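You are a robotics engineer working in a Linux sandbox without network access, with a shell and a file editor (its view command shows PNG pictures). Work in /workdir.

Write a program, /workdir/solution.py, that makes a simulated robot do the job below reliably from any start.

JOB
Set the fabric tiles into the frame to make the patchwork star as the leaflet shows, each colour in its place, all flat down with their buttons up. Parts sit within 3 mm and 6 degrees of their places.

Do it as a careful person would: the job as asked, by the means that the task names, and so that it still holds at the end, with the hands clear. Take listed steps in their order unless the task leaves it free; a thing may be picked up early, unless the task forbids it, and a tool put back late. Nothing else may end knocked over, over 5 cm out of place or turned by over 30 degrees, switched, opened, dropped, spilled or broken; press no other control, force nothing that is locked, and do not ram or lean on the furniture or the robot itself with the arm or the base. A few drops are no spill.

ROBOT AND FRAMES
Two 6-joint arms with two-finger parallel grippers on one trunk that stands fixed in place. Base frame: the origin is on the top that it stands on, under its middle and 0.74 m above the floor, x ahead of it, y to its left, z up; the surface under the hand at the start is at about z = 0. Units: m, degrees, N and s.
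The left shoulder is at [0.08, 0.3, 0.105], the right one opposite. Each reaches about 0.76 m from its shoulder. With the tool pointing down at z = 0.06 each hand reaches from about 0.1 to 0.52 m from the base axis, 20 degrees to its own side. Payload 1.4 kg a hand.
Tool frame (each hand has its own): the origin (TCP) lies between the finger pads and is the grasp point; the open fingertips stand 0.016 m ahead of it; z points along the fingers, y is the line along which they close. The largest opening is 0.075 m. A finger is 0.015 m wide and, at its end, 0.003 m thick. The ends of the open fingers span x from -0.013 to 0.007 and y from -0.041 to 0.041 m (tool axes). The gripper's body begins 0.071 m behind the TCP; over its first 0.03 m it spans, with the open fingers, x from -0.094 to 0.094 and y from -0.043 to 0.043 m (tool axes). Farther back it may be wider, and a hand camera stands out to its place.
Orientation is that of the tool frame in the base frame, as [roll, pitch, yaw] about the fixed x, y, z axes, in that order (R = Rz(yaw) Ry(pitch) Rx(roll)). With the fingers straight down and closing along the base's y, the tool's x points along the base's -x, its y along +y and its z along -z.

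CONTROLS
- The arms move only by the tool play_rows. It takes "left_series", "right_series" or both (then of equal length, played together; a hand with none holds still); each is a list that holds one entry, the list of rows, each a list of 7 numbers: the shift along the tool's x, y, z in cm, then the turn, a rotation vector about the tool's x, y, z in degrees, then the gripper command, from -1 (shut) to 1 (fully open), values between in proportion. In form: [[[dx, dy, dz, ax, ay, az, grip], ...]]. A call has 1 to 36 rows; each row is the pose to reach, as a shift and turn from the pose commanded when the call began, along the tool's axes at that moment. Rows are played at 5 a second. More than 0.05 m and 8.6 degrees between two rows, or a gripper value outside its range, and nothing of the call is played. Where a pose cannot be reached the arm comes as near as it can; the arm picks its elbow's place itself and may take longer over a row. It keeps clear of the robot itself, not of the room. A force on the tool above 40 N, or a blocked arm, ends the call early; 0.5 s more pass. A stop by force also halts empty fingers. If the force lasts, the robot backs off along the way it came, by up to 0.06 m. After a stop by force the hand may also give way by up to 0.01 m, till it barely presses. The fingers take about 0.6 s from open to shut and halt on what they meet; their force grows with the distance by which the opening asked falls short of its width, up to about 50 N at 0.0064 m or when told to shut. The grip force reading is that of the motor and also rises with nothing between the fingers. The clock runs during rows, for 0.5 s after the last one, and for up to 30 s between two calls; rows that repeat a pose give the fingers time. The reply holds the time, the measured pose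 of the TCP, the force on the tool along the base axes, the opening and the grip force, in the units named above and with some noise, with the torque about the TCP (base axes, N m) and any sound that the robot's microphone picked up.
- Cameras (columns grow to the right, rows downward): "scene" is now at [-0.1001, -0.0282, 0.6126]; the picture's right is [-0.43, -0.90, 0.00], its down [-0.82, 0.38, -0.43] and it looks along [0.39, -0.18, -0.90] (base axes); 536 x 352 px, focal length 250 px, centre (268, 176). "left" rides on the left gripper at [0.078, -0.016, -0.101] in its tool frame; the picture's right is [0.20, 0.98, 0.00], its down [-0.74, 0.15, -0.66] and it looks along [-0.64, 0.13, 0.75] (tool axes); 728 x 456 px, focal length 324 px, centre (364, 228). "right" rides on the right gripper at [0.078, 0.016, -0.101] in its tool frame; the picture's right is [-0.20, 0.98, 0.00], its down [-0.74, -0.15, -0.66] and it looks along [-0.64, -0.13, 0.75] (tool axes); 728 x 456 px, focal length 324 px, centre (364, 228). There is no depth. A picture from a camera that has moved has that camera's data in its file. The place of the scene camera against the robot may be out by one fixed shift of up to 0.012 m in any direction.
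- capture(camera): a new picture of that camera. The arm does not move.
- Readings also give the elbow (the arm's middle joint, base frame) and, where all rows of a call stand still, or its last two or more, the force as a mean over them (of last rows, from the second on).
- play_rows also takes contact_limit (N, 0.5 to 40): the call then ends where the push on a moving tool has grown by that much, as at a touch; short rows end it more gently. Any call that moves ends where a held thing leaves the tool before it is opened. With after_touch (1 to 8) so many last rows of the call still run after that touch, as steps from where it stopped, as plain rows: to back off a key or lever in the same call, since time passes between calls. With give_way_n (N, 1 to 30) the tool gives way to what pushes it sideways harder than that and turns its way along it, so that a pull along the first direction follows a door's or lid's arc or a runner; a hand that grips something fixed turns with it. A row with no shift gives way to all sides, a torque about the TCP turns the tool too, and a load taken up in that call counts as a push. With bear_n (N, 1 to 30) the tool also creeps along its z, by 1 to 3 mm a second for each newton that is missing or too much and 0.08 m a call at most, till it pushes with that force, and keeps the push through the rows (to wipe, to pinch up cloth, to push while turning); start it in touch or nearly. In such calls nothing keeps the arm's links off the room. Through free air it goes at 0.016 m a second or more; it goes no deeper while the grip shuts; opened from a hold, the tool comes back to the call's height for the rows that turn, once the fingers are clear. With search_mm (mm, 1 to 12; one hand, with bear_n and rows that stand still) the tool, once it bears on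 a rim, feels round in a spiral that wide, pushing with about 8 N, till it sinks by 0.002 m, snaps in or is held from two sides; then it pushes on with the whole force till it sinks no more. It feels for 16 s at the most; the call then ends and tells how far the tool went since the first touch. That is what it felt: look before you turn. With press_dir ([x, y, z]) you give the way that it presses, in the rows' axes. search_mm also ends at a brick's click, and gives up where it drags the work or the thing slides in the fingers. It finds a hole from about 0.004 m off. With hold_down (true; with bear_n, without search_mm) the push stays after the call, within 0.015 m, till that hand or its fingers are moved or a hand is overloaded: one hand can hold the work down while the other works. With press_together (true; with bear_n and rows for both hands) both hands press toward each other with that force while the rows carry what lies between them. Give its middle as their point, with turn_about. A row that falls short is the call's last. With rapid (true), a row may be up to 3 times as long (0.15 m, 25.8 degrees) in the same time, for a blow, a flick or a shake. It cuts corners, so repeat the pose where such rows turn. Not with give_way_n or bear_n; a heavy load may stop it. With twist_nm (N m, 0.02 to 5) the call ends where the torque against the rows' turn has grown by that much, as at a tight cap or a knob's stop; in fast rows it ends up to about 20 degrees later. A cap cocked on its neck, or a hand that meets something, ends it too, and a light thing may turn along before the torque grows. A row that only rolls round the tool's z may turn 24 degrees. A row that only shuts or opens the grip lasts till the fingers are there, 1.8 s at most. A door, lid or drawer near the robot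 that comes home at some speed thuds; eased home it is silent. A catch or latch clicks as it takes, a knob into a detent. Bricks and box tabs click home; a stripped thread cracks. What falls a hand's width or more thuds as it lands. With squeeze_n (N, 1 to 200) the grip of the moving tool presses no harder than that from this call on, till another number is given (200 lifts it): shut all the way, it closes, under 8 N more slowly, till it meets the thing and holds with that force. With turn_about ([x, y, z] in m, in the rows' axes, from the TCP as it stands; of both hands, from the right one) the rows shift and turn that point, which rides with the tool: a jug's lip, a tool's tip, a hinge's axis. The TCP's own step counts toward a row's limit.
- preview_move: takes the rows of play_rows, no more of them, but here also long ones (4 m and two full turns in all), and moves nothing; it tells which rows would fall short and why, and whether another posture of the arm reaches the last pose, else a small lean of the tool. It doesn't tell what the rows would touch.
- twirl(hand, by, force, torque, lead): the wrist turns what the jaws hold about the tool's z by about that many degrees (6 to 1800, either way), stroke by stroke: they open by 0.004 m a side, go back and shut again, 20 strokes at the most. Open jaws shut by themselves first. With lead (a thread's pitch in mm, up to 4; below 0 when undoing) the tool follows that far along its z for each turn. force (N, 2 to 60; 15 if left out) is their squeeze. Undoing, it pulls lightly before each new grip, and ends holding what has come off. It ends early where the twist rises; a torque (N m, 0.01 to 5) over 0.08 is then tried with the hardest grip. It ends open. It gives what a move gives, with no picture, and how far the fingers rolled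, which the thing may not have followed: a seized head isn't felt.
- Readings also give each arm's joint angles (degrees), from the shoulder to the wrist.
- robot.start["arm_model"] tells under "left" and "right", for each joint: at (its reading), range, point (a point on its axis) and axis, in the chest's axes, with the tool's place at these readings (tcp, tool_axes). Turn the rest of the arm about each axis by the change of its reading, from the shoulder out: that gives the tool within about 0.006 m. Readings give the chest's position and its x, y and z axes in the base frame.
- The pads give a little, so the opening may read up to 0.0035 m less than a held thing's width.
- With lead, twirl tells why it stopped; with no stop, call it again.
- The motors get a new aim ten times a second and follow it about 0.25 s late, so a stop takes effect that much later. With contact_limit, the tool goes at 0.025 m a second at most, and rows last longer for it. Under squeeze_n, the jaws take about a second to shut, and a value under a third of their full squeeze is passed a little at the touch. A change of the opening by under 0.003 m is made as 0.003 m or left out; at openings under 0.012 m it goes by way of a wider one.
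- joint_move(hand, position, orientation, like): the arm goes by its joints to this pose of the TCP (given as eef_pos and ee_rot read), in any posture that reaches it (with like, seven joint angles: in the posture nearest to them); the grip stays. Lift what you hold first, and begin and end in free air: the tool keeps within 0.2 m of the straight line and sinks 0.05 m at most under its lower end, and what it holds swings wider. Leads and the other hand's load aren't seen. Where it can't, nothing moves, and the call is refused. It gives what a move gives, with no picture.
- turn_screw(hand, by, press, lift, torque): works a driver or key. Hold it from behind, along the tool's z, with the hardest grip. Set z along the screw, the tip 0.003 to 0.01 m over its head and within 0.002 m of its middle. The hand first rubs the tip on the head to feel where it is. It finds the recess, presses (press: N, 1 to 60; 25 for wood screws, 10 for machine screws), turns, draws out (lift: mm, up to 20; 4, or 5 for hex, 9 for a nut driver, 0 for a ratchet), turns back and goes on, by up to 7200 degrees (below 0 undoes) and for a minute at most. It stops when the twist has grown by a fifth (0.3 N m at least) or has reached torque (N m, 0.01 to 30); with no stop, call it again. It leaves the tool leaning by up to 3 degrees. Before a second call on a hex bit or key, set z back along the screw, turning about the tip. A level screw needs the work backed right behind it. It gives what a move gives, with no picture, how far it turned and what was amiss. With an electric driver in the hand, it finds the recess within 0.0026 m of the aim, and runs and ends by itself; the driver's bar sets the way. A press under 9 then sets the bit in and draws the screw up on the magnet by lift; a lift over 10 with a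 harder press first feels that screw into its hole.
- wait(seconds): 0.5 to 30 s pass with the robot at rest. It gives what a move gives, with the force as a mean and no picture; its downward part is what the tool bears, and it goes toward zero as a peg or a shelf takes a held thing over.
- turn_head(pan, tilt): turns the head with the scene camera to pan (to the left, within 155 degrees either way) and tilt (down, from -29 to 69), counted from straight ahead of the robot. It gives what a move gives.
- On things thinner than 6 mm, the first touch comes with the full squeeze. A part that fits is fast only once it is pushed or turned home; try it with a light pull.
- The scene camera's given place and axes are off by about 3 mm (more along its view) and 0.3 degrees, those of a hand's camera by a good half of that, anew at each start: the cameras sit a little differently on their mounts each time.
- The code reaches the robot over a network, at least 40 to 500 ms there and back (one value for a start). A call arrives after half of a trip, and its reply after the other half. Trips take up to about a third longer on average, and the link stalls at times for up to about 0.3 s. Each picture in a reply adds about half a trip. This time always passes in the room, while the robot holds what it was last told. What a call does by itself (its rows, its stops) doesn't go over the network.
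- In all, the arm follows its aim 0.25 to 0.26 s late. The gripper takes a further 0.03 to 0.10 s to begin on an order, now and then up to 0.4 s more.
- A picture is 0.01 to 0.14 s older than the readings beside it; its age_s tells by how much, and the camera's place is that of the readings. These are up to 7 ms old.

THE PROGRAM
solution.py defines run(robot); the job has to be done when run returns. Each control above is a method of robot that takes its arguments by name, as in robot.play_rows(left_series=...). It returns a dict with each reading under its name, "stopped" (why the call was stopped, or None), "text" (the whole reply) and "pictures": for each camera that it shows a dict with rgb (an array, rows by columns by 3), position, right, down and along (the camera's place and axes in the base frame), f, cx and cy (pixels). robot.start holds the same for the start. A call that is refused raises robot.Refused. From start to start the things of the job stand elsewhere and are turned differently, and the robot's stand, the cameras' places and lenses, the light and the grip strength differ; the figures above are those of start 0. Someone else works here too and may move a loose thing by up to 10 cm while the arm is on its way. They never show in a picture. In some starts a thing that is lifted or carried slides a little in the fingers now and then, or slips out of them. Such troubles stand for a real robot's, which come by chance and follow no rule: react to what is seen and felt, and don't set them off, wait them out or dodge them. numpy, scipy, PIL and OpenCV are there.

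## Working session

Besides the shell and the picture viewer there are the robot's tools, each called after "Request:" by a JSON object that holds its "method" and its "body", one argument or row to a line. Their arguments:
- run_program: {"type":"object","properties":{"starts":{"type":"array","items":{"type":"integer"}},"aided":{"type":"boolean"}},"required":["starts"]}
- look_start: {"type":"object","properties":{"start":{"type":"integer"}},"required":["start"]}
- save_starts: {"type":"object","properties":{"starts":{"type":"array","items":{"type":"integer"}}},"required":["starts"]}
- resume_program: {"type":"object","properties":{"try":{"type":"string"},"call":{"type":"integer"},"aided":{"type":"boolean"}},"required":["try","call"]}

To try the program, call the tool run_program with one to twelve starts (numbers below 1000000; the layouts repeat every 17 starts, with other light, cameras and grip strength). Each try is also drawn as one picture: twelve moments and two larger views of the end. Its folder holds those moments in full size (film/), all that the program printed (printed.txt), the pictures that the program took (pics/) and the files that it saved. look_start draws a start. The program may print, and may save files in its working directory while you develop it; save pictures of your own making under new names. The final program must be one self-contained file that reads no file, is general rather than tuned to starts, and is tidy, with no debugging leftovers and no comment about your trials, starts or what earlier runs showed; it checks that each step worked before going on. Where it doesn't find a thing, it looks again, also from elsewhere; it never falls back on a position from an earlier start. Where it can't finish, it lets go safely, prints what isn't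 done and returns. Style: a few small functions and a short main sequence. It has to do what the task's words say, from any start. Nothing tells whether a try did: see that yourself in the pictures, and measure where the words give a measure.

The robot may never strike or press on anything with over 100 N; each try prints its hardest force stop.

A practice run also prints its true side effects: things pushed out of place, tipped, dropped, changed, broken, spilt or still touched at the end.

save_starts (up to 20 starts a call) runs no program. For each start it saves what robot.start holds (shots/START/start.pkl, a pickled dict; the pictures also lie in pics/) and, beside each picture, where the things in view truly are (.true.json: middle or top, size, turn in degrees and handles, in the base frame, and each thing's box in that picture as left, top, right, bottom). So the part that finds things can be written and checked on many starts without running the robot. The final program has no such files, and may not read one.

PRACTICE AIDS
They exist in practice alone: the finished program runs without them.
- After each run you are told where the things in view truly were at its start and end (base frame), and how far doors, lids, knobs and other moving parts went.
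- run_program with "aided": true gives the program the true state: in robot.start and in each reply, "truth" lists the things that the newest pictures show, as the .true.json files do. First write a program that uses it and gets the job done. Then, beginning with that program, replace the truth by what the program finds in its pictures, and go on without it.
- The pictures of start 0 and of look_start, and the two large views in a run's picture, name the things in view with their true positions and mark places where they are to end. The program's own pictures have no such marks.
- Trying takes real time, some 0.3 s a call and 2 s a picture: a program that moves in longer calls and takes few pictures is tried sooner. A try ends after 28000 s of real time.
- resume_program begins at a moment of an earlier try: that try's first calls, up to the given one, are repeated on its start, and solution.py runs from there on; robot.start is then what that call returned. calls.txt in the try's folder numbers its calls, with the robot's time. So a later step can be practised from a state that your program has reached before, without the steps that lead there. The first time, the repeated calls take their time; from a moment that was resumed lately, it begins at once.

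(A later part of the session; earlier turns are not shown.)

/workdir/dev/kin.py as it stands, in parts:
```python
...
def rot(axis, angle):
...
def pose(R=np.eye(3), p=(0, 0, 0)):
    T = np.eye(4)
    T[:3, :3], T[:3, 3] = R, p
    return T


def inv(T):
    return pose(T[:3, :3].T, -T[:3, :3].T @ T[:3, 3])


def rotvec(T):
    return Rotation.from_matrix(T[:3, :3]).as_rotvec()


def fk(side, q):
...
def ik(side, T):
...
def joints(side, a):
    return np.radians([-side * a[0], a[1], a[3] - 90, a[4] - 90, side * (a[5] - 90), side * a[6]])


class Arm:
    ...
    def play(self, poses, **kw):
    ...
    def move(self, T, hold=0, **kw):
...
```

View /workdir/runs/004_start10/film.png

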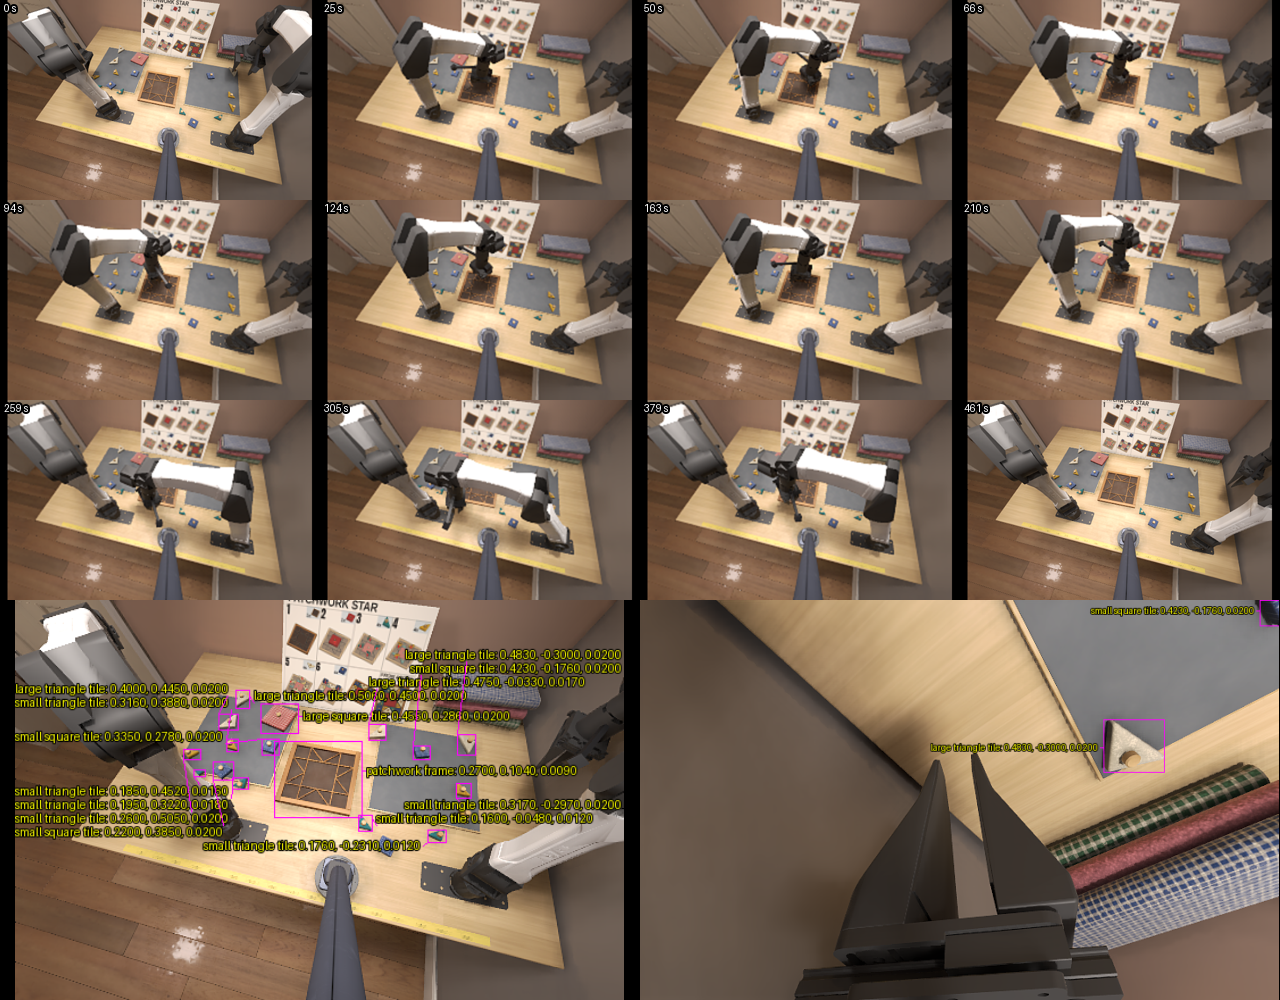

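```bash
cd /workdir && head -8 runs/004_start10/calls.txt; cat > /tmp/a.py <<'E'
import sys,pickle; sys.path.insert(0,'dev')
from kin import *
np.set_printoptions(precision=2,suppress=True,linewidth=170)
for s in (4,9,22):
  log=pickle.load(open(f'runs/004_start{s}/log.pkl','rb'))
  for h,side in (('left',1),('right',-1)):
    L=[l for l in log if l['arm']==h]
    if not L: continue
    E=[];F=[];D=[];C=[]
    for i,l in enumerate(L):
        qc=ik(side,l['cmd'])
        E.append([np.degrees(joints(side,r[h+'_joint angles'])-qc) for r in l['rs']])
        r=l['rs'][2]
        T=pose(Rotation.from_euler("xyz", r[h+"_ee_rot"], degrees=True).as_matrix(), r[h+"_eef_pos"])
        d=inv(fk(side,joints(side,r[h+'_joint angles'])))@T
        F.append(np.r_[d[:3,3]*1000,np.degrees(rotvec(d))])
        D.append(np.degrees(qc-ik(side,L[i-1]['cmd'])))
        p=l['pic'];c=inv(T)@pose(np.c_[p['right'],p['down'],p['along']],p['position']);C.append(np.r_[c[:3,3]*1000,np.degrees(rotvec(c))])
    E=np.array(E);D=np.array(D)
    print(s,h,'fk',np.mean(F,0),np.std(F,0));print('   cam',np.mean(C,0),np.std(C,0))
    for k in range(3): print('  lag',k,(E[1:,k]*np.sign(D[1:])).mean(0),(E[1:,k]*np.sign(D[1:])).std(0),'mean',E[:,k].mean(0))
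    if s==4 and h=='left':
        for i in range(1,14): print(D[i],E[i,0],E[i,2])
E
python3 /tmp/a.py
```

```text
1 0.8 s joint_move
2 1.6 s joint_move
3 3.7 s play_rows
4 5.7 s play_rows
5 8.6 s play_rows
6 9.7 s wait
7 11.3 s wait
8 11.5 s capture
4 left fk [-0.03  0.05 -0.02 -0.01 -0.   -0.  ] [0.2  0.2  0.23 0.05 0.06 0.06]
   cam [  76.51  -17.22 -100.06  -34.35  -27.94   74.72] [0.18 0.16 0.18 0.05 0.04 0.04]
  lag 0 [-0.34 -1.18 -0.83 -0.72 -0.69 -1.85] [0.2  0.45 0.44 0.44 0.33 0.49] mean [ 0.07  0.12  0.21 -0.01  0.05 -0.07]
  lag 1 [-0.33 -1.16 -0.75 -0.43 -0.49 -0.5 ] [0.19 0.45 0.43 0.26 0.2  0.13] mean [ 0.06  0.12  0.19  0.04  0.05 -0.05]
  lag 2 [-0.33 -1.16 -0.75 -0.43 -0.48 -0.5 ] [0.19 0.45 0.43 0.26 0.2  0.13] mean [ 0.06  0.12  0.19  0.04  0.05 -0.05]
[-4.6  -4.18  2.57 -4.95  5.73 52.5 ] [ 0.39  1.35 -0.64  0.72 -0.76 -2.15] [ 0.39  1.35 -0.64  0.52 -0.56 -0.55]
[  -3.4     5.45   -5.93    8.42    0.23 -117.78] [ 0.49 -1.11  1.   -0.6  -0.39  1.83] [ 0.49 -1.11  1.   -0.5  -0.39  0.33]
[  0.42 -11.82   1.41   5.26  -0.76  68.16] [ 0.17  0.91 -0.51 -0.66  0.17 -2.02] [ 0.17  0.81 -0.41 -0.56  0.17 -0.52]
[-2.56  5.99 -3.83 -1.42 -2.87 18.51] [ 0.32 -1.17  1.32  0.46  0.74 -1.74] [ 0.32 -1.17  1.22  0.36  0.74 -0.54]
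[  2.72   6.41  -3.08  -0.17  -3.04 -46.88] [-0.39 -1.09  0.5   0.43  0.77  2.35] [-0.39 -1.09  0.5   0.33  0.57  0.65]
[ -3.65 -11.75   8.6    4.77   4.33  27.36] [ 0.56  1.27 -1.1  -0.34 -0.76 -2.01] [ 0.56  1.27 -1.   -0.14 -0.46 -0.81]
[ -1.3    9.04 -11.82   1.85  -1.75 -54.97] [ 0.36 -1.47  1.33 -0.79  0.49  1.85] [ 0.36 -1.47  1.33 -0.79  0.49  0.45]
[ 8.51 -8.23 15.53 -8.01 -8.93  6.24] [-0.45  1.36 -1.11  1.32  1.22 -0.79] [-0.45  1.36 -0.91  0.72  0.52 -0.59]
[ -2.1    8.36  -3.23  -0.65  11.44 -42.27] [ 0.45 -0.9   0.63  0.58 -1.03  1.18] [ 0.45 -0.9   0.63  0.48 -0.53  0.48]
[  4.29  -2.44  -7.44   7.4   -1.69 107.  ] [-0.24  1.53  0.67 -0.72  0.37 -2.22] [-0.24  1.53  0.67 -0.42  0.37 -0.72]
[  -5.58   -7.23    7.13    0.24    5.96 -145.84] [ 0.54  1.46 -0.56 -0.36 -0.8   2.22] [ 0.44  1.46 -0.56 -0.26 -0.7   0.62]
[  5.55  -1.19  12.58 -21.79  -4.13 184.66] [-0.42  1.45 -0.94  1.03  0.43 -2.14] [-0.42  1.45 -0.94  0.93  0.43 -0.34]
[  -3.38   -5.44   -5.3    16.34   -8.47 -132.28] [ 0.36  1.29  0.66 -0.7   0.7   2.23] [ 0.36  1.19  0.66 -0.5   0.5   0.33]
4 right fk [ 0.05  0.03 -0.08 -0.01  0.   -0.01] [0.24 0.19 0.21 0.04 0.05 0.05]
   cam [  77.56   16.7  -100.81  -29.53  -36.25   96.84] [0.18 0.14 0.11 0.04 0.05 0.04]
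  lag 0 [-0.31 -0.97 -0.73 -0.64 -0.7  -1.93] [0.19 0.49 0.38 0.25 0.31 0.39] mean [-0.04 -0.09  0.31  0.07 -0.09  0.16]
  lag 1 [-0.3  -0.95 -0.65 -0.42 -0.53 -0.5 ] [0.19 0.48 0.37 0.21 0.21 0.15] mean [-0.04 -0.09  0.31  0.05 -0.09  0.05]
  lag 2 [-0.3  -0.95 -0.65 -0.42 -0.53 -0.5 ] [0.19 0.48 0.37 0.21 0.21 0.15] mean [-0.04 -0.09  0.31  0.05 -0.09  0.05]
9 right fk [-0.03  0.04 -0.09 -0.   -0.   -0.01] [0.17 0.16 0.19 0.05 0.04 0.04]
   cam [  77.68   16.73 -100.83  -29.51  -36.21   96.82] [0.15 0.14 0.14 0.04 0.03 0.03]
  lag 0 [-0.32 -0.62 -0.72 -0.75 -0.76 -1.95] [0.24 0.3  0.33 0.4  0.24 0.58] mean [-0.04  0.01 -0.05 -0.01 -0.01 -0.37]
  lag 1 [-0.3  -0.58 -0.68 -0.55 -0.63 -0.57] [0.23 0.29 0.32 0.33 0.2  0.24] mean [-0.03  0.02 -0.03 -0.01 -0.01 -0.1 ]
  lag 2 [-0.3  -0.58 -0.68 -0.55 -0.63 -0.56] [0.23 0.29 0.32 0.33 0.2  0.24] mean [-0.03  0.02 -0.03 -0.01 -0.01 -0.11]
22 left fk [ 0.04  0.   -0.03 -0.01 -0.    0.03] [0.25 0.19 0.24 0.05 0.04 0.05]
   cam [  76.47  -17.21 -100.08  -34.29  -27.97   74.67] [0.17 0.17 0.15 0.04 0.09 0.04]
  lag 0 [-0.32 -1.18 -0.8  -0.76 -0.65 -1.87] [0.11 0.57 0.5  0.53 0.27 0.43] mean [0.04 0.01 0.13 0.11 0.04 0.04]
  lag 1 [-0.31 -1.15 -0.7  -0.52 -0.51 -0.48] [0.1  0.55 0.46 0.29 0.2  0.15] mean [ 0.05  0.01  0.13  0.04  0.03 -0.01]
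  lag 2 [-0.31 -1.15 -0.7  -0.52 -0.51 -0.48] [0.1  0.55 0.46 0.29 0.2  0.15] mean [ 0.05  0.01  0.13  0.04  0.03 -0.01]
22 right fk [ 0.02  0.04 -0.01  0.    0.01 -0.02] [0.22 0.2  0.21 0.04 0.04 0.05]
   cam [  77.68   16.76 -100.87  -29.46  -36.2    96.84] [0.17 0.15 0.17 0.08 0.07 0.04]
  lag 0 [-0.29 -1.11 -0.86 -0.77 -0.73 -2.03] [0.2  0.49 0.55 0.49 0.28 0.45] mean [ 0.   -0.05  0.12  0.08  0.05  0.2 ]
  lag 1 [-0.29 -1.08 -0.79 -0.53 -0.55 -0.66] [0.2  0.48 0.51 0.3  0.18 0.12] mean [-0.   -0.05  0.1   0.04  0.05  0.09]
  lag 2 [-0.28 -1.08 -0.79 -0.53 -0.55 -0.66] [0.2  0.48 0.51 0.3  0.18 0.12] mean [-0.01 -0.05  0.1   0.04  0.05  0.09]
```

```bash
cd /workdir
cat > dev/ffit.py <<'E'
import sys,pickle,cv2; sys.path.insert(0,'dev')
from kin import *
from scipy.optimize import least_squares
np.set_printoptions(precision=2,suppress=True,linewidth=170)
def campose(p): 
    R=Rotation.from_matrix(np.c_[p['right'],p['down'],p['along']]).as_matrix()
    return pose(R,p['position'])
def proj(p,T,X):
    Y=X@T[:3,:3].T+T[:3,3]
    return Y[...,:2]/np.maximum(Y[...,2:],1e-3)*p['f']+[p['cx']-.5,p['cy']-.5]
def delta(x): return pose(Rotation.from_rotvec(x[3:]).as_matrix(),x[:3])
def samp(im,uv): 
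    uv=uv.astype(np.float32); return cv2.remap(im,uv[...,0],uv[...,1],cv2.INTER_LINEAR,borderMode=cv2.BORDER_REPLICATE)
G0=dict(a=.046,b=.092,zr=.008,bi=.091,zf=.006,a2=.046,bo=.105,zo=0.)
def model(g):
    a,b,zr,bi,zf,a2=[g[k] for k in ('a','b','zr','bi','zf','a2')]
    S=[((a,-.085,zr),(a,.085,zr),0,34),((a2+.008,.008,zr),(a2+(b-a2)*.8,.046*.8,zr),0,8),((a2+.008,-.008,zr),(a2+(b-a2)*.8,-.046*.8,zr),0,8),
       ((bi,-.085,.018),(bi,.085,.018),1,20),((bi,-.085,zf),(bi,.085,zf),2,20),((.105,-.1,.018),(.105,.1,.018),3,20),((g['bo'],-.1,g['zo']),(g['bo'],.1,g['zo']),4,20)]
    X=[];D=[];K=[];N=[]
    for k in range(4):
        R=rot('z',k*np.pi/2)
        for p,q,kind,n in S:
            p,q=R@p,R@q
            X+=list(np.linspace(p,q,n));D+=[(q-p)/np.linalg.norm(q-p)]*n;K+=[kind]*n;N+=[R[:,0]]*n
    return np.array(X),np.array(D),np.array(K),np.array(N)
def fingermask(L):
    m=np.median([l['pic']['rgb'].astype(np.float32).mean(2) for l in L],0)
    s=np.percentile([l['pic']['rgb'][:,:,0].astype(np.float32)-l['pic']['rgb'][:,:,2] for l in L],80,0)
    return cv2.dilate(cv2.morphologyEx(((s<22)).astype(np.uint8),cv2.MORPH_OPEN,np.ones((3,3))),np.ones((13,13)))
def measure(p,I,mask,T,g,rng):
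    X,D,K,N=model(g)
    uv=proj(p,T,X);t=proj(p,T,X+D*1e-3)-uv;t/=np.linalg.norm(t,axis=1)[:,None];n=np.c_[-t[:,1],t[:,0]]
    o=proj(p,T,X+N*1e-3)-uv; n*=np.where((o*n).sum(1)<0,-1,1)[:,None]
    cam=inv(T)[:3,3]; facing=((cam-X)*N).sum(1)
    ok=(uv[:,0]>8)&(uv[:,0]<720)&(uv[:,1]>8)&(uv[:,1]<448)&(samp(mask,uv[None])[0]==0)
    ok&=np.select([K==0,K==1,K==2,K==3,K==4],[True,facing>0.003,facing<-.03,facing<-0.003,facing>.03],False)
    s=np.arange(-rng-10,rng+10.01,.5)
    P=samp(I,uv[:,None]+n[:,None]*s[None,:,None]);G=np.gradient(P,axis=1)
    z=(X@T[:3,:3].T+T[:3,3])[:,2]
    d=np.zeros(len(X));w=np.zeros(len(X));wd=np.zeros(len(X))
    def peak(y,lo,hi):
        j=lo+np.argmax(y[lo:hi]);den=y[j-1]-2*y[j]+y[j+1]
        return s[j]+(np.clip(.5*(y[j-1]-y[j+1])/den,-1,1)*.5 if den<0 else 0),y[j]
    for i in np.where(ok)[0]:
        if K[i]==0:
            h=int(np.clip(round(.0016*p['f']/z[i]*2),2,14))
            sc=np.minimum(np.roll(G[i],h),-np.roll(G[i],-h));j=20+np.argmax(sc[20:-20])
            e1,v1=peak(G[i],j-h-3,j-h+4);e2,v2=peak(-G[i],j+h-3,j+h+4)
            d[i]=(e1+e2)/2;w[i]=min(v1,v2);wd[i]=(e2-e1)*z[i]/p['f']
        else:
            d[i],w[i]=peak(G[i],20,len(s)-20)
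    ok&=w>1.5
    return np.where(ok)[0],(uv+n*d[:,None])[ok],n[ok],wd[ok]
def fit(p,mask,T,g,coarse=True):
    I=cv2.GaussianBlur(p['rgb'].astype(np.float32)@np.float32([.5,.4,.1]),(0,0),.7)
    X,D,K,N=model(g)
    if coarse:
        L=np.log(I+10);F=np.clip(cv2.morphologyEx(L,cv2.MORPH_TOPHAT,np.ones((13,13))),0,.6)*(mask==0)
        rng=np.random.default_rng(0);mu=np.zeros(6);C=np.diag([.007]*3+[.05]*3)**2
        Y=X[K==0]@T[:3,:3].T+T[:3,3]
        for b in (6,5,4,4,3,3,2,2):
            Fb=cv2.GaussianBlur(F,(0,0),b)-cv2.GaussianBlur(F,(0,0),b*3);Fb[[0,-1]]=0;Fb[:,[0,-1]]=0
            x=rng.multivariate_normal(mu,C,2000)
            Z=np.einsum('nij,kj->nki',Rotation.from_rotvec(x[:,3:]).as_matrix(),Y[::2])+x[:,None,:3]
            sc=samp(Fb,proj(p,np.eye(4),Z)).sum(1);e=x[np.argsort(-sc)[:30]];mu=e.mean(0);C=np.cov(e.T)*1.3
        T=delta(mu)@T
    for r in (6,4,3,2):
        idx,uv,n,wd=measure(p,I,mask,T,g,r)
        f=lambda x:((proj(p,T@delta(x),X[idx])-uv)*n).sum(1)
        o=least_squares(f,np.zeros(6),loss='cauchy',f_scale=.7,x_scale=[1e-3]*3+[1e-2]*3);T=T@delta(o.x)
    return T,(idx,uv,n,wd),o.fun
if __name__=='__main__':
    A=[];g=dict(G0)
    for s in (4,9,10,22):
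        log=pickle.load(open(f'runs/004_start{s}/log.pkl','rb'))
        for h in ('left','right'):
            L=[l for l in log if l['arm']==h]
            if not L: continue
            m=fingermask(L)
            for l in L:
                l['s']=s;l['mask']=m;l['F']=pose(rot('z',np.radians(l['frame']['yaw'])),np.r_[l['frame']['centre'][:2],0])
                l['T'],l['m'],l['res']=fit(l['pic'],m,inv(campose(l['pic']))@l['F'],g);A.append(l)
            print(s,h,np.array([np.median(abs(l['res'])) for l in L]))
    for it in range(4):
        B=[l for l in A if np.median(abs(l['res']))<.7]
        keys=['a','b','zr','bi','zf','a2','zo'];H=0;bb=0
        for l in B:
            idx,uv,n,wd=l['m']
            def f(x):
                gg=dict(g);gg.update({k:g[k]+v for k,v in zip(keys,x[6:])})
                return ((proj(l['pic'],l['T']@delta(x[:6]),model(gg)[0][idx])-uv)*n).sum(1)
            r=f(np.zeros(13));J=np.array([(f(e*1e-6)-r)/1e-6 for e in np.eye(13)]).T;w=1/np.sqrt(1+(r/1.)**2);J*=w[:,None];r=r*w
            Jg=J[:,6:]-J[:,:6]@np.linalg.lstsq(J[:,:6],J[:,6:],rcond=None)[0];H=H+Jg.T@Jg;bb=bb+Jg.T@r
        for k,v in zip(keys,-np.linalg.solve(H,bb)): g[k]+=v
        for l in A: l['T'],l['m'],l['res']=fit(l['pic'],l['mask'],l['T'],g,np.median(abs(l['res']))>.7)
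        K=model(g)[2]
        print(len(B),{k:round(float(v)*1000,2) for k,v in g.items()},[np.median(np.concatenate([abs(l['res'][K[l['m'][0]]==k]) for l in B])).round(2) for k in range(5)],np.median(np.concatenate([l['m'][3][K[l['m'][0]]==0] for l in B])))
    for l in A: l['cam']=campose(l['pic']);l.pop('mask');l['pic'].pop('rgb')
    pickle.dump((A,g),open('dev/ffit.pkl','wb'))
E
time python3 dev/ffit.py
```

```text
4 left [0.24 0.53 0.47 0.34 0.47 0.35 0.41 0.3  0.6  0.49 0.34 0.32 0.53 0.5  0.27 0.48 0.51 0.31 0.37 0.35 0.46 0.41 0.32 0.52 0.35 0.48 0.34 0.59 0.34 0.49 0.32 0.48 0.29
 0.43 0.44 0.41 0.28 0.3  0.33 0.44]
4 right [0.4  0.37 0.64 0.44 0.47 0.41 0.33 0.47 0.48 0.37 0.39 0.32 0.34 0.53 0.44 0.49 0.29 0.42 0.33 0.55 0.36 0.63 0.4  0.37 0.51 0.54 0.43 0.69 0.3  0.48 0.43 0.39 0.34
 0.36 0.4  0.36 0.34 0.4  0.39 0.36]
9 right [0.59 0.33 0.34 0.33 0.27 0.37 0.28 0.25 0.44 0.4  0.59 0.3  0.32 0.4  0.38 0.35 0.4  0.3  0.42 0.39 0.34 0.4  0.26 0.41 0.26 0.35 0.63 0.2  0.49 0.39 0.4  0.37 0.24
 0.42 0.43 0.27 0.27 0.44 0.35 0.38]
10 left [0.3  0.33 0.36 0.7  0.3  0.48 0.35 0.54 0.35 0.23 0.39 0.74 0.37 0.44 0.28 0.31 0.53 0.49 0.3  0.38 0.44 0.45 0.45 0.32 0.34 0.34 0.41 0.29 0.54 0.36 0.66 0.37 0.39
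 0.64 0.27 0.42 0.39 0.3  0.29 0.21]
10 right [0.14 0.36 0.51 0.39 0.32 0.43 0.26 0.68 0.63 0.29 0.23 0.35 0.49 0.33 0.31 0.53 0.45 0.25 0.45 0.72 0.52 0.67 0.19 0.3  0.46 0.35 0.64 1.11 0.39 0.59 0.55 0.29 0.38
 0.34 0.22 0.   0.4  0.31 0.48 0.2 ]
22 left [0.27 0.5  0.6  0.36 0.54 0.3  0.36 0.31 0.53 0.29 0.62 0.6  0.23 0.35 0.54 0.38 0.34 0.39 0.31 0.55 0.59 0.36 0.45 0.3  0.33 0.23 0.36 0.33 0.27 0.27 0.32 0.45 0.41
 0.51 0.39 0.3  0.58 0.3  0.35 0.8 ]
22 right [0.29 0.39 0.47 0.48 0.3  0.38 0.51 0.53 0.27 0.43 0.33 0.46 0.41 0.49 0.66 0.28 0.43 0.44 0.38 0.38 0.55 0.3  0.39 0.56 0.2  0.42 0.63 0.48 0.45 0.32 0.36 0.39 0.5
 0.65 0.47 0.38 0.36 0.42 0.53 0.36]
275 {'a': 46.01, 'b': 92.0, 'zr': 7.83, 'bi': 91.53, 'zf': 7.32, 'a2': 45.98, 'bo': 105.0, 'zo': -1.99} [np.float64(0.27), np.float64(0.72), np.float64(0.59), np.float64(1.28), np.float64(0.43)] 0.002774367037729764
277 {'a': 46.04, 'b': 92.0, 'zr': 8.0, 'bi': 91.66, 'zf': 8.47, 'a2': 46.0, 'bo': 105.0, 'zo': -3.09} [np.float64(0.23), np.float64(0.83), np.float64(0.29), np.float64(1.43), np.float64(0.47)] 0.002780379913216956
276 {'a': 46.1, 'b': 92.07, 'zr': 8.33, 'bi': 91.75, 'zf': 9.16, 'a2': 46.07, 'bo': 105.0, 'zo': -4.09} [np.float64(0.22), np.float64(0.9), np.float64(0.25), np.float64(1.43), np.float64(0.66)] 0.00278496892670484
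277 {'a': 46.17, 'b': 92.14, 'zr': 8.76, 'bi': 91.83, 'zf': 9.73, 'a2': 46.14, 'bo': 105.0, 'zo': -4.85} [np.float64(0.22), np.float64(0.92), np.float64(0.22), np.float64(1.39), np.float64(0.78)] 0.0027906457228986524
real	2m6.093s
user	2m3.698s
sys	0m3.538s
```

```bash
cd /workdir && cat > /tmp/b.py <<'E'
import sys; sys.path.insert(0,'dev')
from ffit import *
A,g=pickle.load(open('dev/ffit.pkl','rb'))
log=pickle.load(open(f'runs/004_start4/log.pkl','rb'))
X,D,K,N=model(g)
out=[]
order=np.argsort([l['cmd'][2,3] for l in log])
for i in order[[3,8]]:
    p=log[i]['pic'];im=cv2.resize(p['rgb'][:,:,::-1],None,fx=2,fy=2,interpolation=cv2.INTER_CUBIC)
    for u,k in zip(proj(p,A[i]['T'],X),K): cv2.circle(im,tuple(np.int32((u*2+.5)*16)),16,[(255,0,0),(0,255,0),(0,0,255),(255,255,0),(255,0,255)][k],-1,cv2.LINE_AA,4)
    out.append(im[:560])
cv2.imwrite('v/a.png',np.vstack(out))
E
python3 /tmp/b.py
```

```text
(no output)
```

View /workdir/v/a.png

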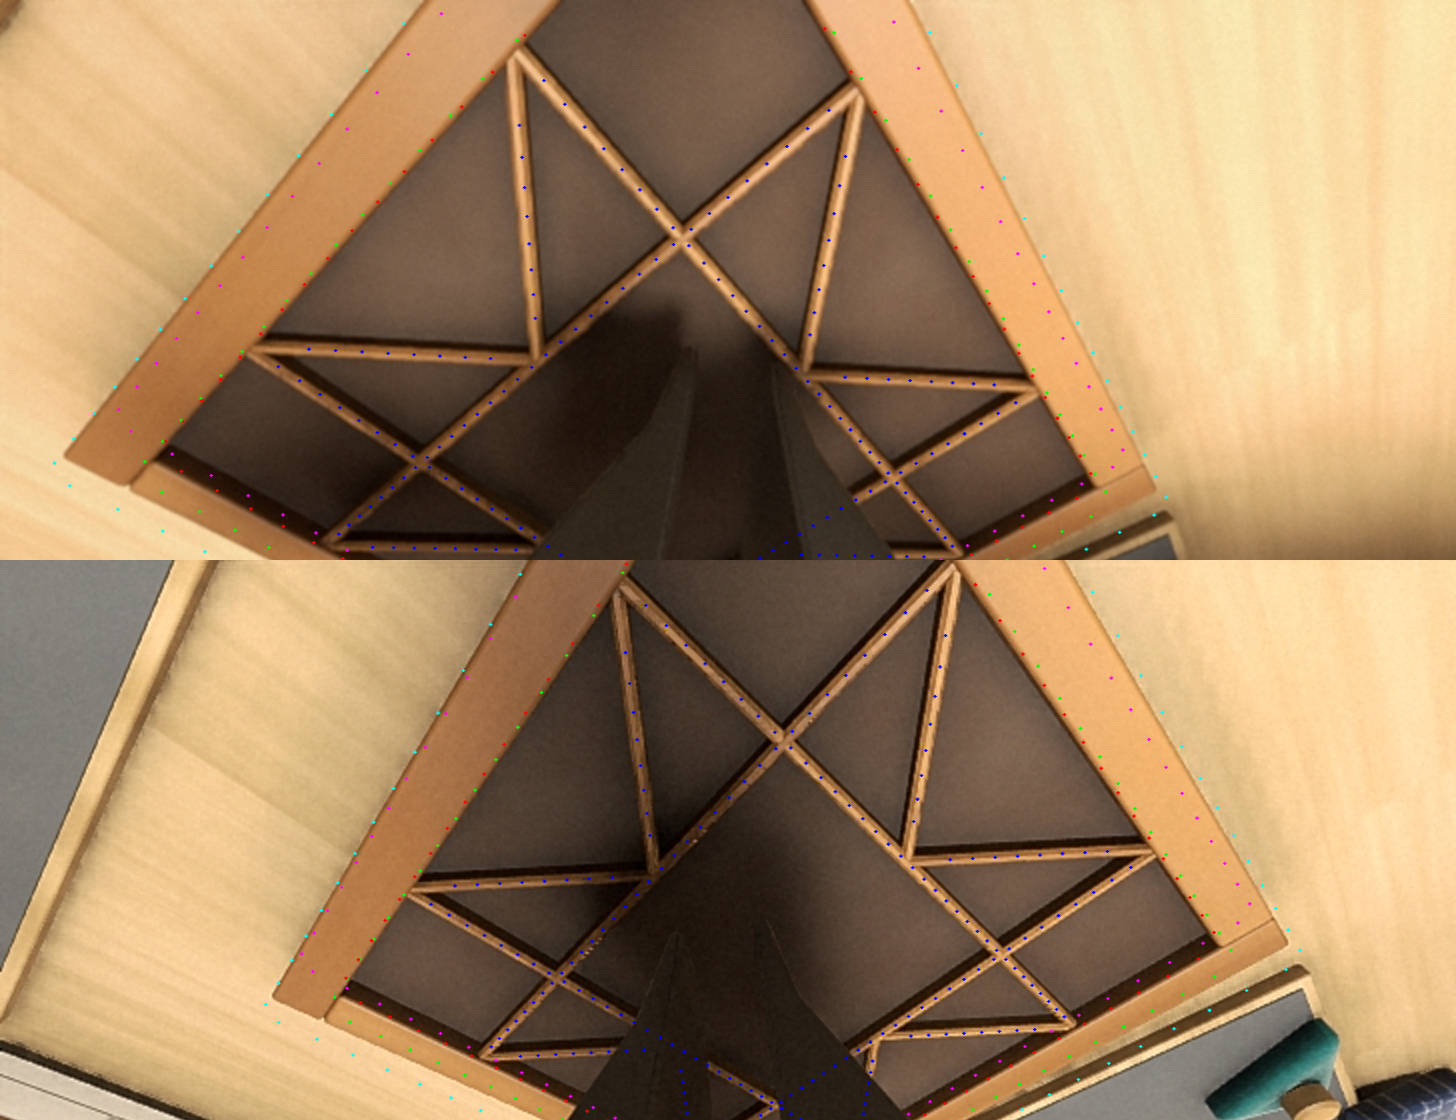

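```bash
cd /workdir && python3 - <<'E'
s=open('dev/ffit.py').read()
s=s.replace("zr=.008,bi=.091,zf=.006","zr=.0135,bi=.0925,zf=.0175")
s=s.replace("            print(s,h,np.array([np.median(abs(l['res'])) for l in L]))\n","")
open('dev/ffit.py','w').write(s)
E
python3 dev/ffit.py; python3 /tmp/b.py
```

```text
231 {'a': 46.02, 'b': 92.01, 'zr': 15.45, 'bi': 91.11, 'zf': 17.97, 'a2': 46.02, 'bo': 105.0, 'zo': 2.13} [np.float64(0.23), np.float64(0.21), np.float64(0.36), np.float64(0.17), np.float64(0.97)] 0.0027843405446059547
279 {'a': 46.01, 'b': 91.98, 'zr': 15.88, 'bi': 90.8, 'zf': 18.03, 'a2': 45.99, 'bo': 105.0, 'zo': 2.72} [np.float64(0.19), np.float64(0.19), np.float64(0.13), np.float64(0.16), np.float64(1.2)] 0.002777060562468482
279 {'a': 46.01, 'b': 91.97, 'zr': 15.95, 'bi': 90.75, 'zf': 18.07, 'a2': 45.98, 'bo': 105.0, 'zo': 2.53} [np.float64(0.19), np.float64(0.18), np.float64(0.13), np.float64(0.16), np.float64(1.28)] 0.0027748486032651305
278 {'a': 46.01, 'b': 91.97, 'zr': 15.96, 'bi': 90.74, 'zf': 18.08, 'a2': 45.98, 'bo': 105.0, 'zo': 2.2} [np.float64(0.19), np.float64(0.19), np.float64(0.13), np.float64(0.16), np.float64(1.29)] 0.002775354273385388
```

```bash
cd /workdir
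cat > dev/kfit.py <<'E'
import sys; sys.path.insert(0,'dev')
from ffit import *
A,g=pickle.load(open('dev/ffit.pkl','rb'))
def vec(T): return np.r_[T[:3,3]*1000,np.degrees(rotvec(T))]
def ik2(side,T,q):
    return least_squares(lambda x:vec(inv(T)@fk(side,x)),q).x
if __name__=='__main__':
  for s in (4,9,10,22):
    for h,side in (('left',1),('right',-1)):
        L=[l for l in A if l['s']==s and l['arm']==h]
        if not L: continue
        rows=[]
        for i,l in enumerate(L):
            r=l['rs'][2];q=joints(side,r[h+'_joint angles'])
            Tr=pose(Rotation.from_euler("xyz", r[h+"_ee_rot"], degrees=True).as_matrix(), r[h+"_eef_pos"])
            Tt=l['F']@inv(l['T'])@inv(l['cam'])@Tr
            qt=ik2(side,Tt,q);qr=ik2(side,Tr,q)
            rows.append(np.r_[np.degrees(qr),np.degrees(qt-qr),(Tt-Tr)[:3,3]*1000,len(l['res'])])
        rows=np.array(rows)
        print(s,h,np.median(rows[:,6:15],0),np.median(abs(rows[:,6:15]-np.median(rows[:,6:15],0)),0)*1.48)
        if s==4 and h=='left': print(rows[:16])
E
python3 dev/kfit.py
```

```text
4 left [-0.83  0.19 -0.75  0.82  2.91  1.92  1.56  1.77  1.9 ] [0.19 0.2  0.31 0.13 0.21 0.12 1.09 0.95 2.15]
[[ -41.     31.04   -9.62  -19.29   -2.24   21.49   -0.91    0.03   -0.67    1.      2.95    1.83    0.44    1.74    2.05  240.  ]
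 [ -44.97   28.94   -8.04  -24.33    2.86   73.7    -0.7     0.14   -0.41    0.8     2.53    1.9     1.23    1.81   -0.43  236.  ]
 [ -48.33   31.85  -12.26  -17.08    3.17  -43.12   -0.54    0.25   -0.94    0.77    2.83    1.89    2.94    1.99    4.5   238.  ]
 [ -48.19   22.07  -12.32  -11.8     3.     24.19   -0.87    0.14   -0.6     0.87    2.97    2.05    1.12    1.89    1.63  279.  ]
 [ -50.59   26.07  -14.61  -12.2     0.68   42.68   -0.8     0.19   -0.77    1.06    3.08    2.03    1.83    2.26    1.05  285.  ]
 [ -48.62   32.55  -18.33  -12.48   -2.51   -3.08   -0.93    0.18   -0.75    0.85    3.07    1.89    0.82    1.44    2.28  242.  ]
 [ -51.34   23.13  -11.19   -8.23    0.81   23.01   -0.81    0.17   -0.58    0.56    2.86    2.06    2.14    1.11    1.01  267.  ]
 [ -52.85   29.44  -20.73   -6.96   -0.01  -30.73   -0.51    0.34   -0.96    0.75    2.95    1.82    3.43    2.37    3.41  282.  ]
 [ -45.1    24.04   -7.51  -13.44   -8.83  -25.52   -0.95    0.1    -0.5     0.54    3.13    1.85    1.26    2.24    1.76  251.  ]
 [ -46.26   30.11   -9.06  -14.46    1.43  -66.77   -0.59    0.38   -1.17    0.9     2.89    1.95    3.49    2.08    5.19  212.  ]
 [ -42.72   30.16  -16.65   -7.75    0.74   39.01   -1.15    0.24   -0.77    0.75    2.95    2.06    0.63    0.01    0.73  265.  ]
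 [ -47.53   22.82  -10.7    -7.45    5.57 -105.53   -0.55    0.67   -1.3     0.71    2.47    1.88    3.99    1.16    4.4   239.  ]
 [ -42.87   21.65    1.57  -28.06    2.68   78.23   -1.17    0.13   -0.53    0.95    2.78    1.99   -0.23    0.48   -0.02  224.  ]
 [ -45.53   15.87   -2.14  -13.17   -5.78  -53.44   -0.73    0.27   -0.75    0.57    3.12    2.01    2.97    3.01    3.13  276.  ]
 [ -46.46   32.8   -13.18  -19.84    2.58   22.67   -0.6     0.27   -0.9     1.24    2.76    1.82    1.55    2.5     2.15  240.  ]
 [ -46.1    30.09   -5.7   -20.86   -6.29   89.62   -1.      0.19   -0.61    0.67    2.7     1.81    0.83    0.44   -1.41  214.  ]]
4 right [ 0.12  0.23  0.1   0.06  0.06  1.92 -1.22 -0.92 -1.81] [0.22 0.15 0.14 0.16 0.19 0.08 0.98 1.01 0.59]
9 right [-0.85 -0.65  0.46 -0.2   0.23 -3.11 -0.97 -1.62  0.06] [0.25 0.32 0.22 0.21 0.21 0.26 1.68 1.28 0.62]
10 left [-1.23  0.32 -0.78  0.36  3.1   0.26  4.07  1.43  1.44] [0.26 0.18 0.17 0.17 0.18 0.16 1.08 1.66 1.84]
10 right [ 2.02  0.38  0.38 -2.04 -2.35 -2.82 -8.17  8.84 -4.4 ] [0.55 0.44 0.74 0.46 0.33 0.44 2.82 0.95 2.07]
22 left [ 1.16  2.87 -4.04  4.64  0.74 -2.24  5.52  9.91  0.16] [0.25 0.33 0.85 0.57 0.2  0.11 1.65 1.78 1.56]
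22 right [-0.59  1.53 -1.76  2.46 -0.92  0.16  2.21 -7.67 -2.63] [0.32 0.23 0.55 0.39 0.24 0.21 2.01 1.54 1.12]
```

```bash
cd /workdir && cat > dev/kfit2.py <<'E'
import sys; sys.path.insert(0,'dev')
from kfit import *
def data(s,h,side):
    L=[l for l in A if l['s']==s and l['arm']==h and len(l['res'])>120 and np.median(abs(l['res']))<.35]
    for l in L:
        r=l['rs'][2];q=joints(side,r[h+'_joint angles'])
        l['Tr']=pose(Rotation.from_euler("xyz", r[h+"_ee_rot"], degrees=True).as_matrix(), r[h+"_eef_pos"])
        l['M']=inv(l['Tr'])@l['cam']
    M=pose(Rotation.from_matrix([l['M'][:3,:3] for l in L]).mean().as_matrix(),np.mean([l['M'][:3,3] for l in L],0))
    for l in L:
        l['q']=ik2(side,l['cam']@inv(M),joints(side,l['rs'][2][h+'_joint angles']));l['lag']=ik(side,l['cmd'])-l['q']
    return L,M
def run(L,M,side,use):
    d=np.pi/180
    sig=np.r_[[3*d]*6,[.002]*3,[.3*d]*3,[.0005,.0005,.0001,.01*d,.01*d,.4*d],[2*d]*3,[.3*d]*6,[.02]*6,[.003]*3,[.5*d]*3]
    on=np.zeros(len(sig));on[:6]=1;on[12:18]=1
    for k,sl in dict(cam=slice(6,12),flex=slice(18,21),back=slice(21,27),gain=slice(27,33),base=slice(33,39)).items(): on[sl]=k in use
    def res(x):
        x=x*sig*on;out=[]
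        for l in L:
            q=l['q'];p=np.cumsum(q[1:4])
            tw=-np.sin(p[2])*.3;te=np.cos(p[1])+tw;ts=1.5*np.sin(p[0])+te
            qq=q+x[:6]+np.r_[0,x[18]*ts/2,x[19]*te,x[20]*tw,0,0]+x[21:27]*np.clip(l['lag']/(.2*d),-1,1)+x[27:33]*q
            Tp=delta(x[33:39])@fk(side,qq)
            Tm=l['F']@delta(x[12:18])@inv(l['T'])@inv(M@delta(x[6:12]))
            e=inv(Tp)@Tm
            Rz=rot('z',-q[0])@Tp[:3,:3]
            out.append(np.r_[Rz@e[:3,3]*1000,Rz@np.degrees(rotvec(e))])
        return np.array(out)
    o=least_squares(lambda x:np.r_[(res(x)/[.3,.3,.3,.1,.1,.1]).ravel(),x],np.zeros(len(sig)),loss='soft_l1',f_scale=2,max_nfev=12)
    x=o.x*sig*on
    return res(o.x),x
if __name__=='__main__':
  for s,h,side in ((4,'left',1),(9,'right',-1),(22,'left',1),(22,'right',-1),(10,'left',1)):
    L,M=data(s,h,side)
    for use in ([],['cam'],['cam','flex'],['cam','flex','back'],['cam','flex','back','gain','base']):
        r,x=run(L,M,side,use);print(s,h,len(L),use,r.std(0))
        if len(use)>=3: print('     off',np.degrees(x[:6]),'cam',x[6:9]*1e3,np.degrees(x[9:12]),'flex',np.degrees(x[18:21]),'back',np.degrees(x[21:27]))
    print('     gain%',x[27:33]*100,'base',x[33:36]*1e3,np.degrees(x[36:39]))
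E
time python3 dev/kfit2.py
```

```text
4 left 40 [] [0.92 1.17 0.43 0.18 0.15 0.18]
4 left 40 ['cam'] [0.44 0.94 0.43 0.14 0.14 0.18]
4 left 40 ['cam', 'flex'] [0.29 0.9  0.41 0.14 0.1  0.18]
4 left 40 ['cam', 'flex', 'back'] [0.21 0.39 0.24 0.11 0.09 0.05]
     off [-0.85 -0.05 -0.75  0.2   2.84  1.39] cam [ 0.72  1.05 -2.23] [0.03 0.12 0.04] flex [0.24 0.67 3.9 ] back [-0.17 -0.06 -0.   -0.06 -0.08 -0.05]
4 left 40 ['cam', 'flex', 'back', 'gain', 'base'] [0.19 0.29 0.19 0.09 0.08 0.04]
     off [-0.25  0.01 -0.65  0.55  2.33  1.31] cam [ 0.77 -0.11 -0.92] [0.03 0.11 0.03] flex [0.14 0.55 3.93] back [-0.18 -0.07 -0.01 -0.07 -0.06 -0.04]
     gain% [-0.    0.65  0.07 -0.46 -1.93 -0.03] base [ 0.65 -2.83 -1.62] [-0.05 -0.76 -0.18]
9 right 40 [] [1.19 0.86 0.43 0.19 0.19 0.19]
9 right 40 ['cam'] [0.53 0.6  0.48 0.18 0.19 0.19]
9 right 40 ['cam', 'flex'] [0.35 0.6  0.41 0.18 0.13 0.19]
9 right 40 ['cam', 'flex', 'back'] [0.3  0.43 0.38 0.17 0.1  0.07]
     off [-0.69 -0.9   0.57 -0.12  0.31 -3.58] cam [-1.19  0.43  0.83] [ 0.06 -0.13  0.02] flex [ 0.67 -0.21  6.09] back [-0.15 -0.07 -0.01 -0.07 -0.1  -0.06]
9 right 40 ['cam', 'flex', 'back', 'gain', 'base'] [0.23 0.27 0.21 0.07 0.07 0.06]
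     off [-0.61  0.43  0.19  0.04  0.95 -3.63] cam [-1.27  0.63  0.61] [ 0.07 -0.12  0.02] flex [ 0.79 -0.11  5.59] back [-0.16 -0.04 -0.02 -0.07 -0.1  -0.05]
     gain% [ 0.03 -0.51 -0.16 -0.31 -1.06 -0.02] base [ 1.89 -3.18 -3.62] [-0.05 -1.48  0.15]
22 left 40 [] [1.61 1.32 1.32 0.18 0.16 0.19]
22 left 40 ['cam'] [1.03 1.38 1.2  0.15 0.14 0.19]
22 left 40 ['cam', 'flex'] [1.31 1.36 1.28 0.17 0.15 0.19]
22 left 40 ['cam', 'flex', 'back'] [0.84 0.58 0.48 0.12 0.2  0.07]
     off [ 1.06  3.73 -3.04  3.75  0.67 -1.8 ] cam [ 0.47  2.04 -1.33] [0.03 0.06 0.04] flex [-1.41  0.05  1.36] back [-0.2  -0.06  0.02 -0.1  -0.09 -0.04]
22 left 40 ['cam', 'flex', 'back', 'gain', 'base'] [0.73 0.54 0.5  0.14 0.18 0.06]
     off [ 1.05  1.51 -1.23  3.25  0.59 -2.01] cam [ 0.47  0.75 -0.08] [0.01 0.04 0.03] flex [ 0.09 -0.39  0.1 ] back [-0.16 -0.07  0.05 -0.03 -0.05 -0.02]
     gain% [-0.37 -0.28  0.43 -0.34 -0.08 -0.02] base [ 1.9  -0.88  1.04] [ 0.22  0.08 -0.27]
22 right 40 [] [0.83 1.55 0.47 0.2  0.24 0.16]
22 right 40 ['cam'] [0.51 1.11 0.46 0.16 0.2  0.16]
22 right 40 ['cam', 'flex'] [0.36 1.1  0.49 0.16 0.13 0.16]
22 right 40 ['cam', 'flex', 'back'] [0.31 0.32 0.36 0.1  0.11 0.07]
     off [-0.59  0.54 -1.25  1.69 -0.88 -0.46] cam [ 0.07  1.08 -0.08] [-0.2   0.01  0.01] flex [0.03 1.38 3.99] back [-0.19 -0.05  0.02 -0.06 -0.12 -0.09]
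22 right 40 ['cam', 'flex', 'back', 'gain', 'base'] [0.19 0.28 0.26 0.07 0.06 0.05]
     off [-1.23  0.08 -0.13  2.28 -0.19 -0.52] cam [ 0.1  -0.03  1.29] [-0.18  0.01  0.01] flex [0.38 0.39 3.74] back [-0.19 -0.07  0.01 -0.07 -0.11 -0.08]
     gain% [ 0.5   0.27 -0.19 -0.72 -1.56  0.02] base [ 5.91  0.85 -4.36] [ 0.07 -1.05  0.75]
10 left 40 [] [1.03 1.07 0.43 0.17 0.15 0.18]
10 left 40 ['cam'] [0.39 0.72 0.35 0.14 0.14 0.18]
10 left 40 ['cam', 'flex'] [0.28 0.72 0.35 0.15 0.11 0.18]
10 left 40 ['cam', 'flex', 'back'] [0.26 0.64 0.3  0.15 0.1  0.14]
     off [-1.01 -0.22 -0.11 -0.23  3.02 -0.28] cam [ 0.45  2.27 -1.12] [-0.03  0.09  0.06] flex [0.16 0.43 3.42] back [-0.22 -0.04 -0.   -0.05  0.03 -0.03]
10 left 40 ['cam', 'flex', 'back', 'gain', 'base'] [0.23 0.5  0.22 0.11 0.07 0.12]
     off [-0.62  0.8  -0.37 -0.11  2.33 -0.43] cam [0.51 0.98 0.28] [-0.04  0.07  0.04] flex [-0.78  0.6   3.18] back [-0.24 -0.03 -0.02 -0.05  0.02 -0.04]
     gain% [-1.03  1.23 -0.13 -0.85 -2.48  0.02] base [ 1.34 -2.4  -0.78] [-0.   -1.03 -0.28]
real	0m56.709s
user	1m1.780s
sys	0m0.052s
```

```bash
cd /workdir
cat > dev/e2.py <<'E'
import pickle
def run(robot):
    log=[]
    a=Arm(robot,'left')
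    for q0 in ([0,35,-10,-25,0,0],[10,-10,40,-30,0,60]):
        q0=np.radians(q0)
        a.move(fk(1,q0-.05)); a.move(fk(1,q0),hold=2)
        seq=np.r_[np.arange(0,1.5,.1),np.arange(1.5,-2.5,-.15)]
        for d in seq:
            a.play([fk(1,q0+np.radians(d))])
            log.append(np.r_[d,np.degrees(ik(1,a.read)-q0),a.r['left_wrist_force'],a.r['clock']])
    pickle.dump(log,open('log.pkl','wb'))
E
cat dev/kin.py dev/e2.py > solution.py
```

```text
(no output)
```

Request:
{"method": "run_program", "body": {
  "starts": [4],
  "aided": true
}}

```text
start 4: the program ran to its end; ended at 86 s after 89 calls; force stops 0; side effects: none; picture: runs/005_start4/film.png
truly, at the start (base frame, m): patchwork frame middle [0.319, 0.005, 0.009], turned -85.0 degrees; large square tile middle [0.415, 0.198, 0.02], turned 162.0 degrees; large triangle tile middle [0.499, 0.414, 0.02], turned -139.0 degrees; small triangle tile middle [0.317, 0.394, 0.02], turned -83.0 degrees; small triangle tile middle [0.266, 0.317, 0.02], turned 54.0 degrees; small square tile middle [0.325, 0.185, 0.02], turned -88.0 degrees; large triangle tile middle [0.409, 0.363, 0.02], turned 91.0 degrees; small triangle tile middle [0.224, 0.168, 0.02], turned -107.0 degrees; small square tile middle [0.191, 0.252, 0.017], turned 71.0 degrees; large triangle tile middle [0.481, -0.207, 0.02], turned -170.0 degrees; small triangle tile middle [0.156, -0.312, 0.012], turned -121.0 degrees; small square tile middle [0.383, -0.246, 0.02], turned -117.0 degrees; large triangle tile middle [0.358, -0.397, 0.02], turned 20.0 degrees; small triangle tile middle [0.296, -0.321, 0.02], turned -164.0 degrees; small triangle tile middle [0.143, -0.206, 0.012], turned 162.0 degrees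; small square tile middle [0.282, -0.434, 0.02], turned 177.0 degrees
truly, at the end (base frame, m): patchwork frame middle [0.319, 0.005, 0.009], turned -85.0 degrees; large square tile middle [0.415, 0.198, 0.02], turned 162.0 degrees; large triangle tile middle [0.499, 0.414, 0.02], turned -139.0 degrees; small triangle tile middle [0.317, 0.394, 0.02], turned -83.0 degrees; small square tile middle [0.325, 0.185, 0.02], turned -88.0 degrees; large triangle tile middle [0.409, 0.365, 0.02], turned 91.0 degrees; small triangle tile middle [0.224, 0.168, 0.02], turned -106.0 degrees; small triangle tile middle [0.197, 0.368, 0.019], turned -83.0 degrees; small square tile middle [0.191, 0.252, 0.017], turned 71.0 degrees; large triangle tile middle [0.481, -0.207, 0.02], turned -170.0 degrees; small triangle tile middle [0.156, -0.312, 0.012], turned -121.0 degrees; small square tile middle [0.383, -0.246, 0.02], turned -117.0 degrees; large triangle tile middle [0.358, -0.397, 0.02], turned 20.0 degrees; small triangle tile middle [0.296, -0.321, 0.02], turned -164.0 degrees; small triangle tile middle [0.143, -0.206, 0.012], turned 162.0 degrees; small square tile middle [0.282, -0.434, 0.02], turned 177.0 degrees
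```

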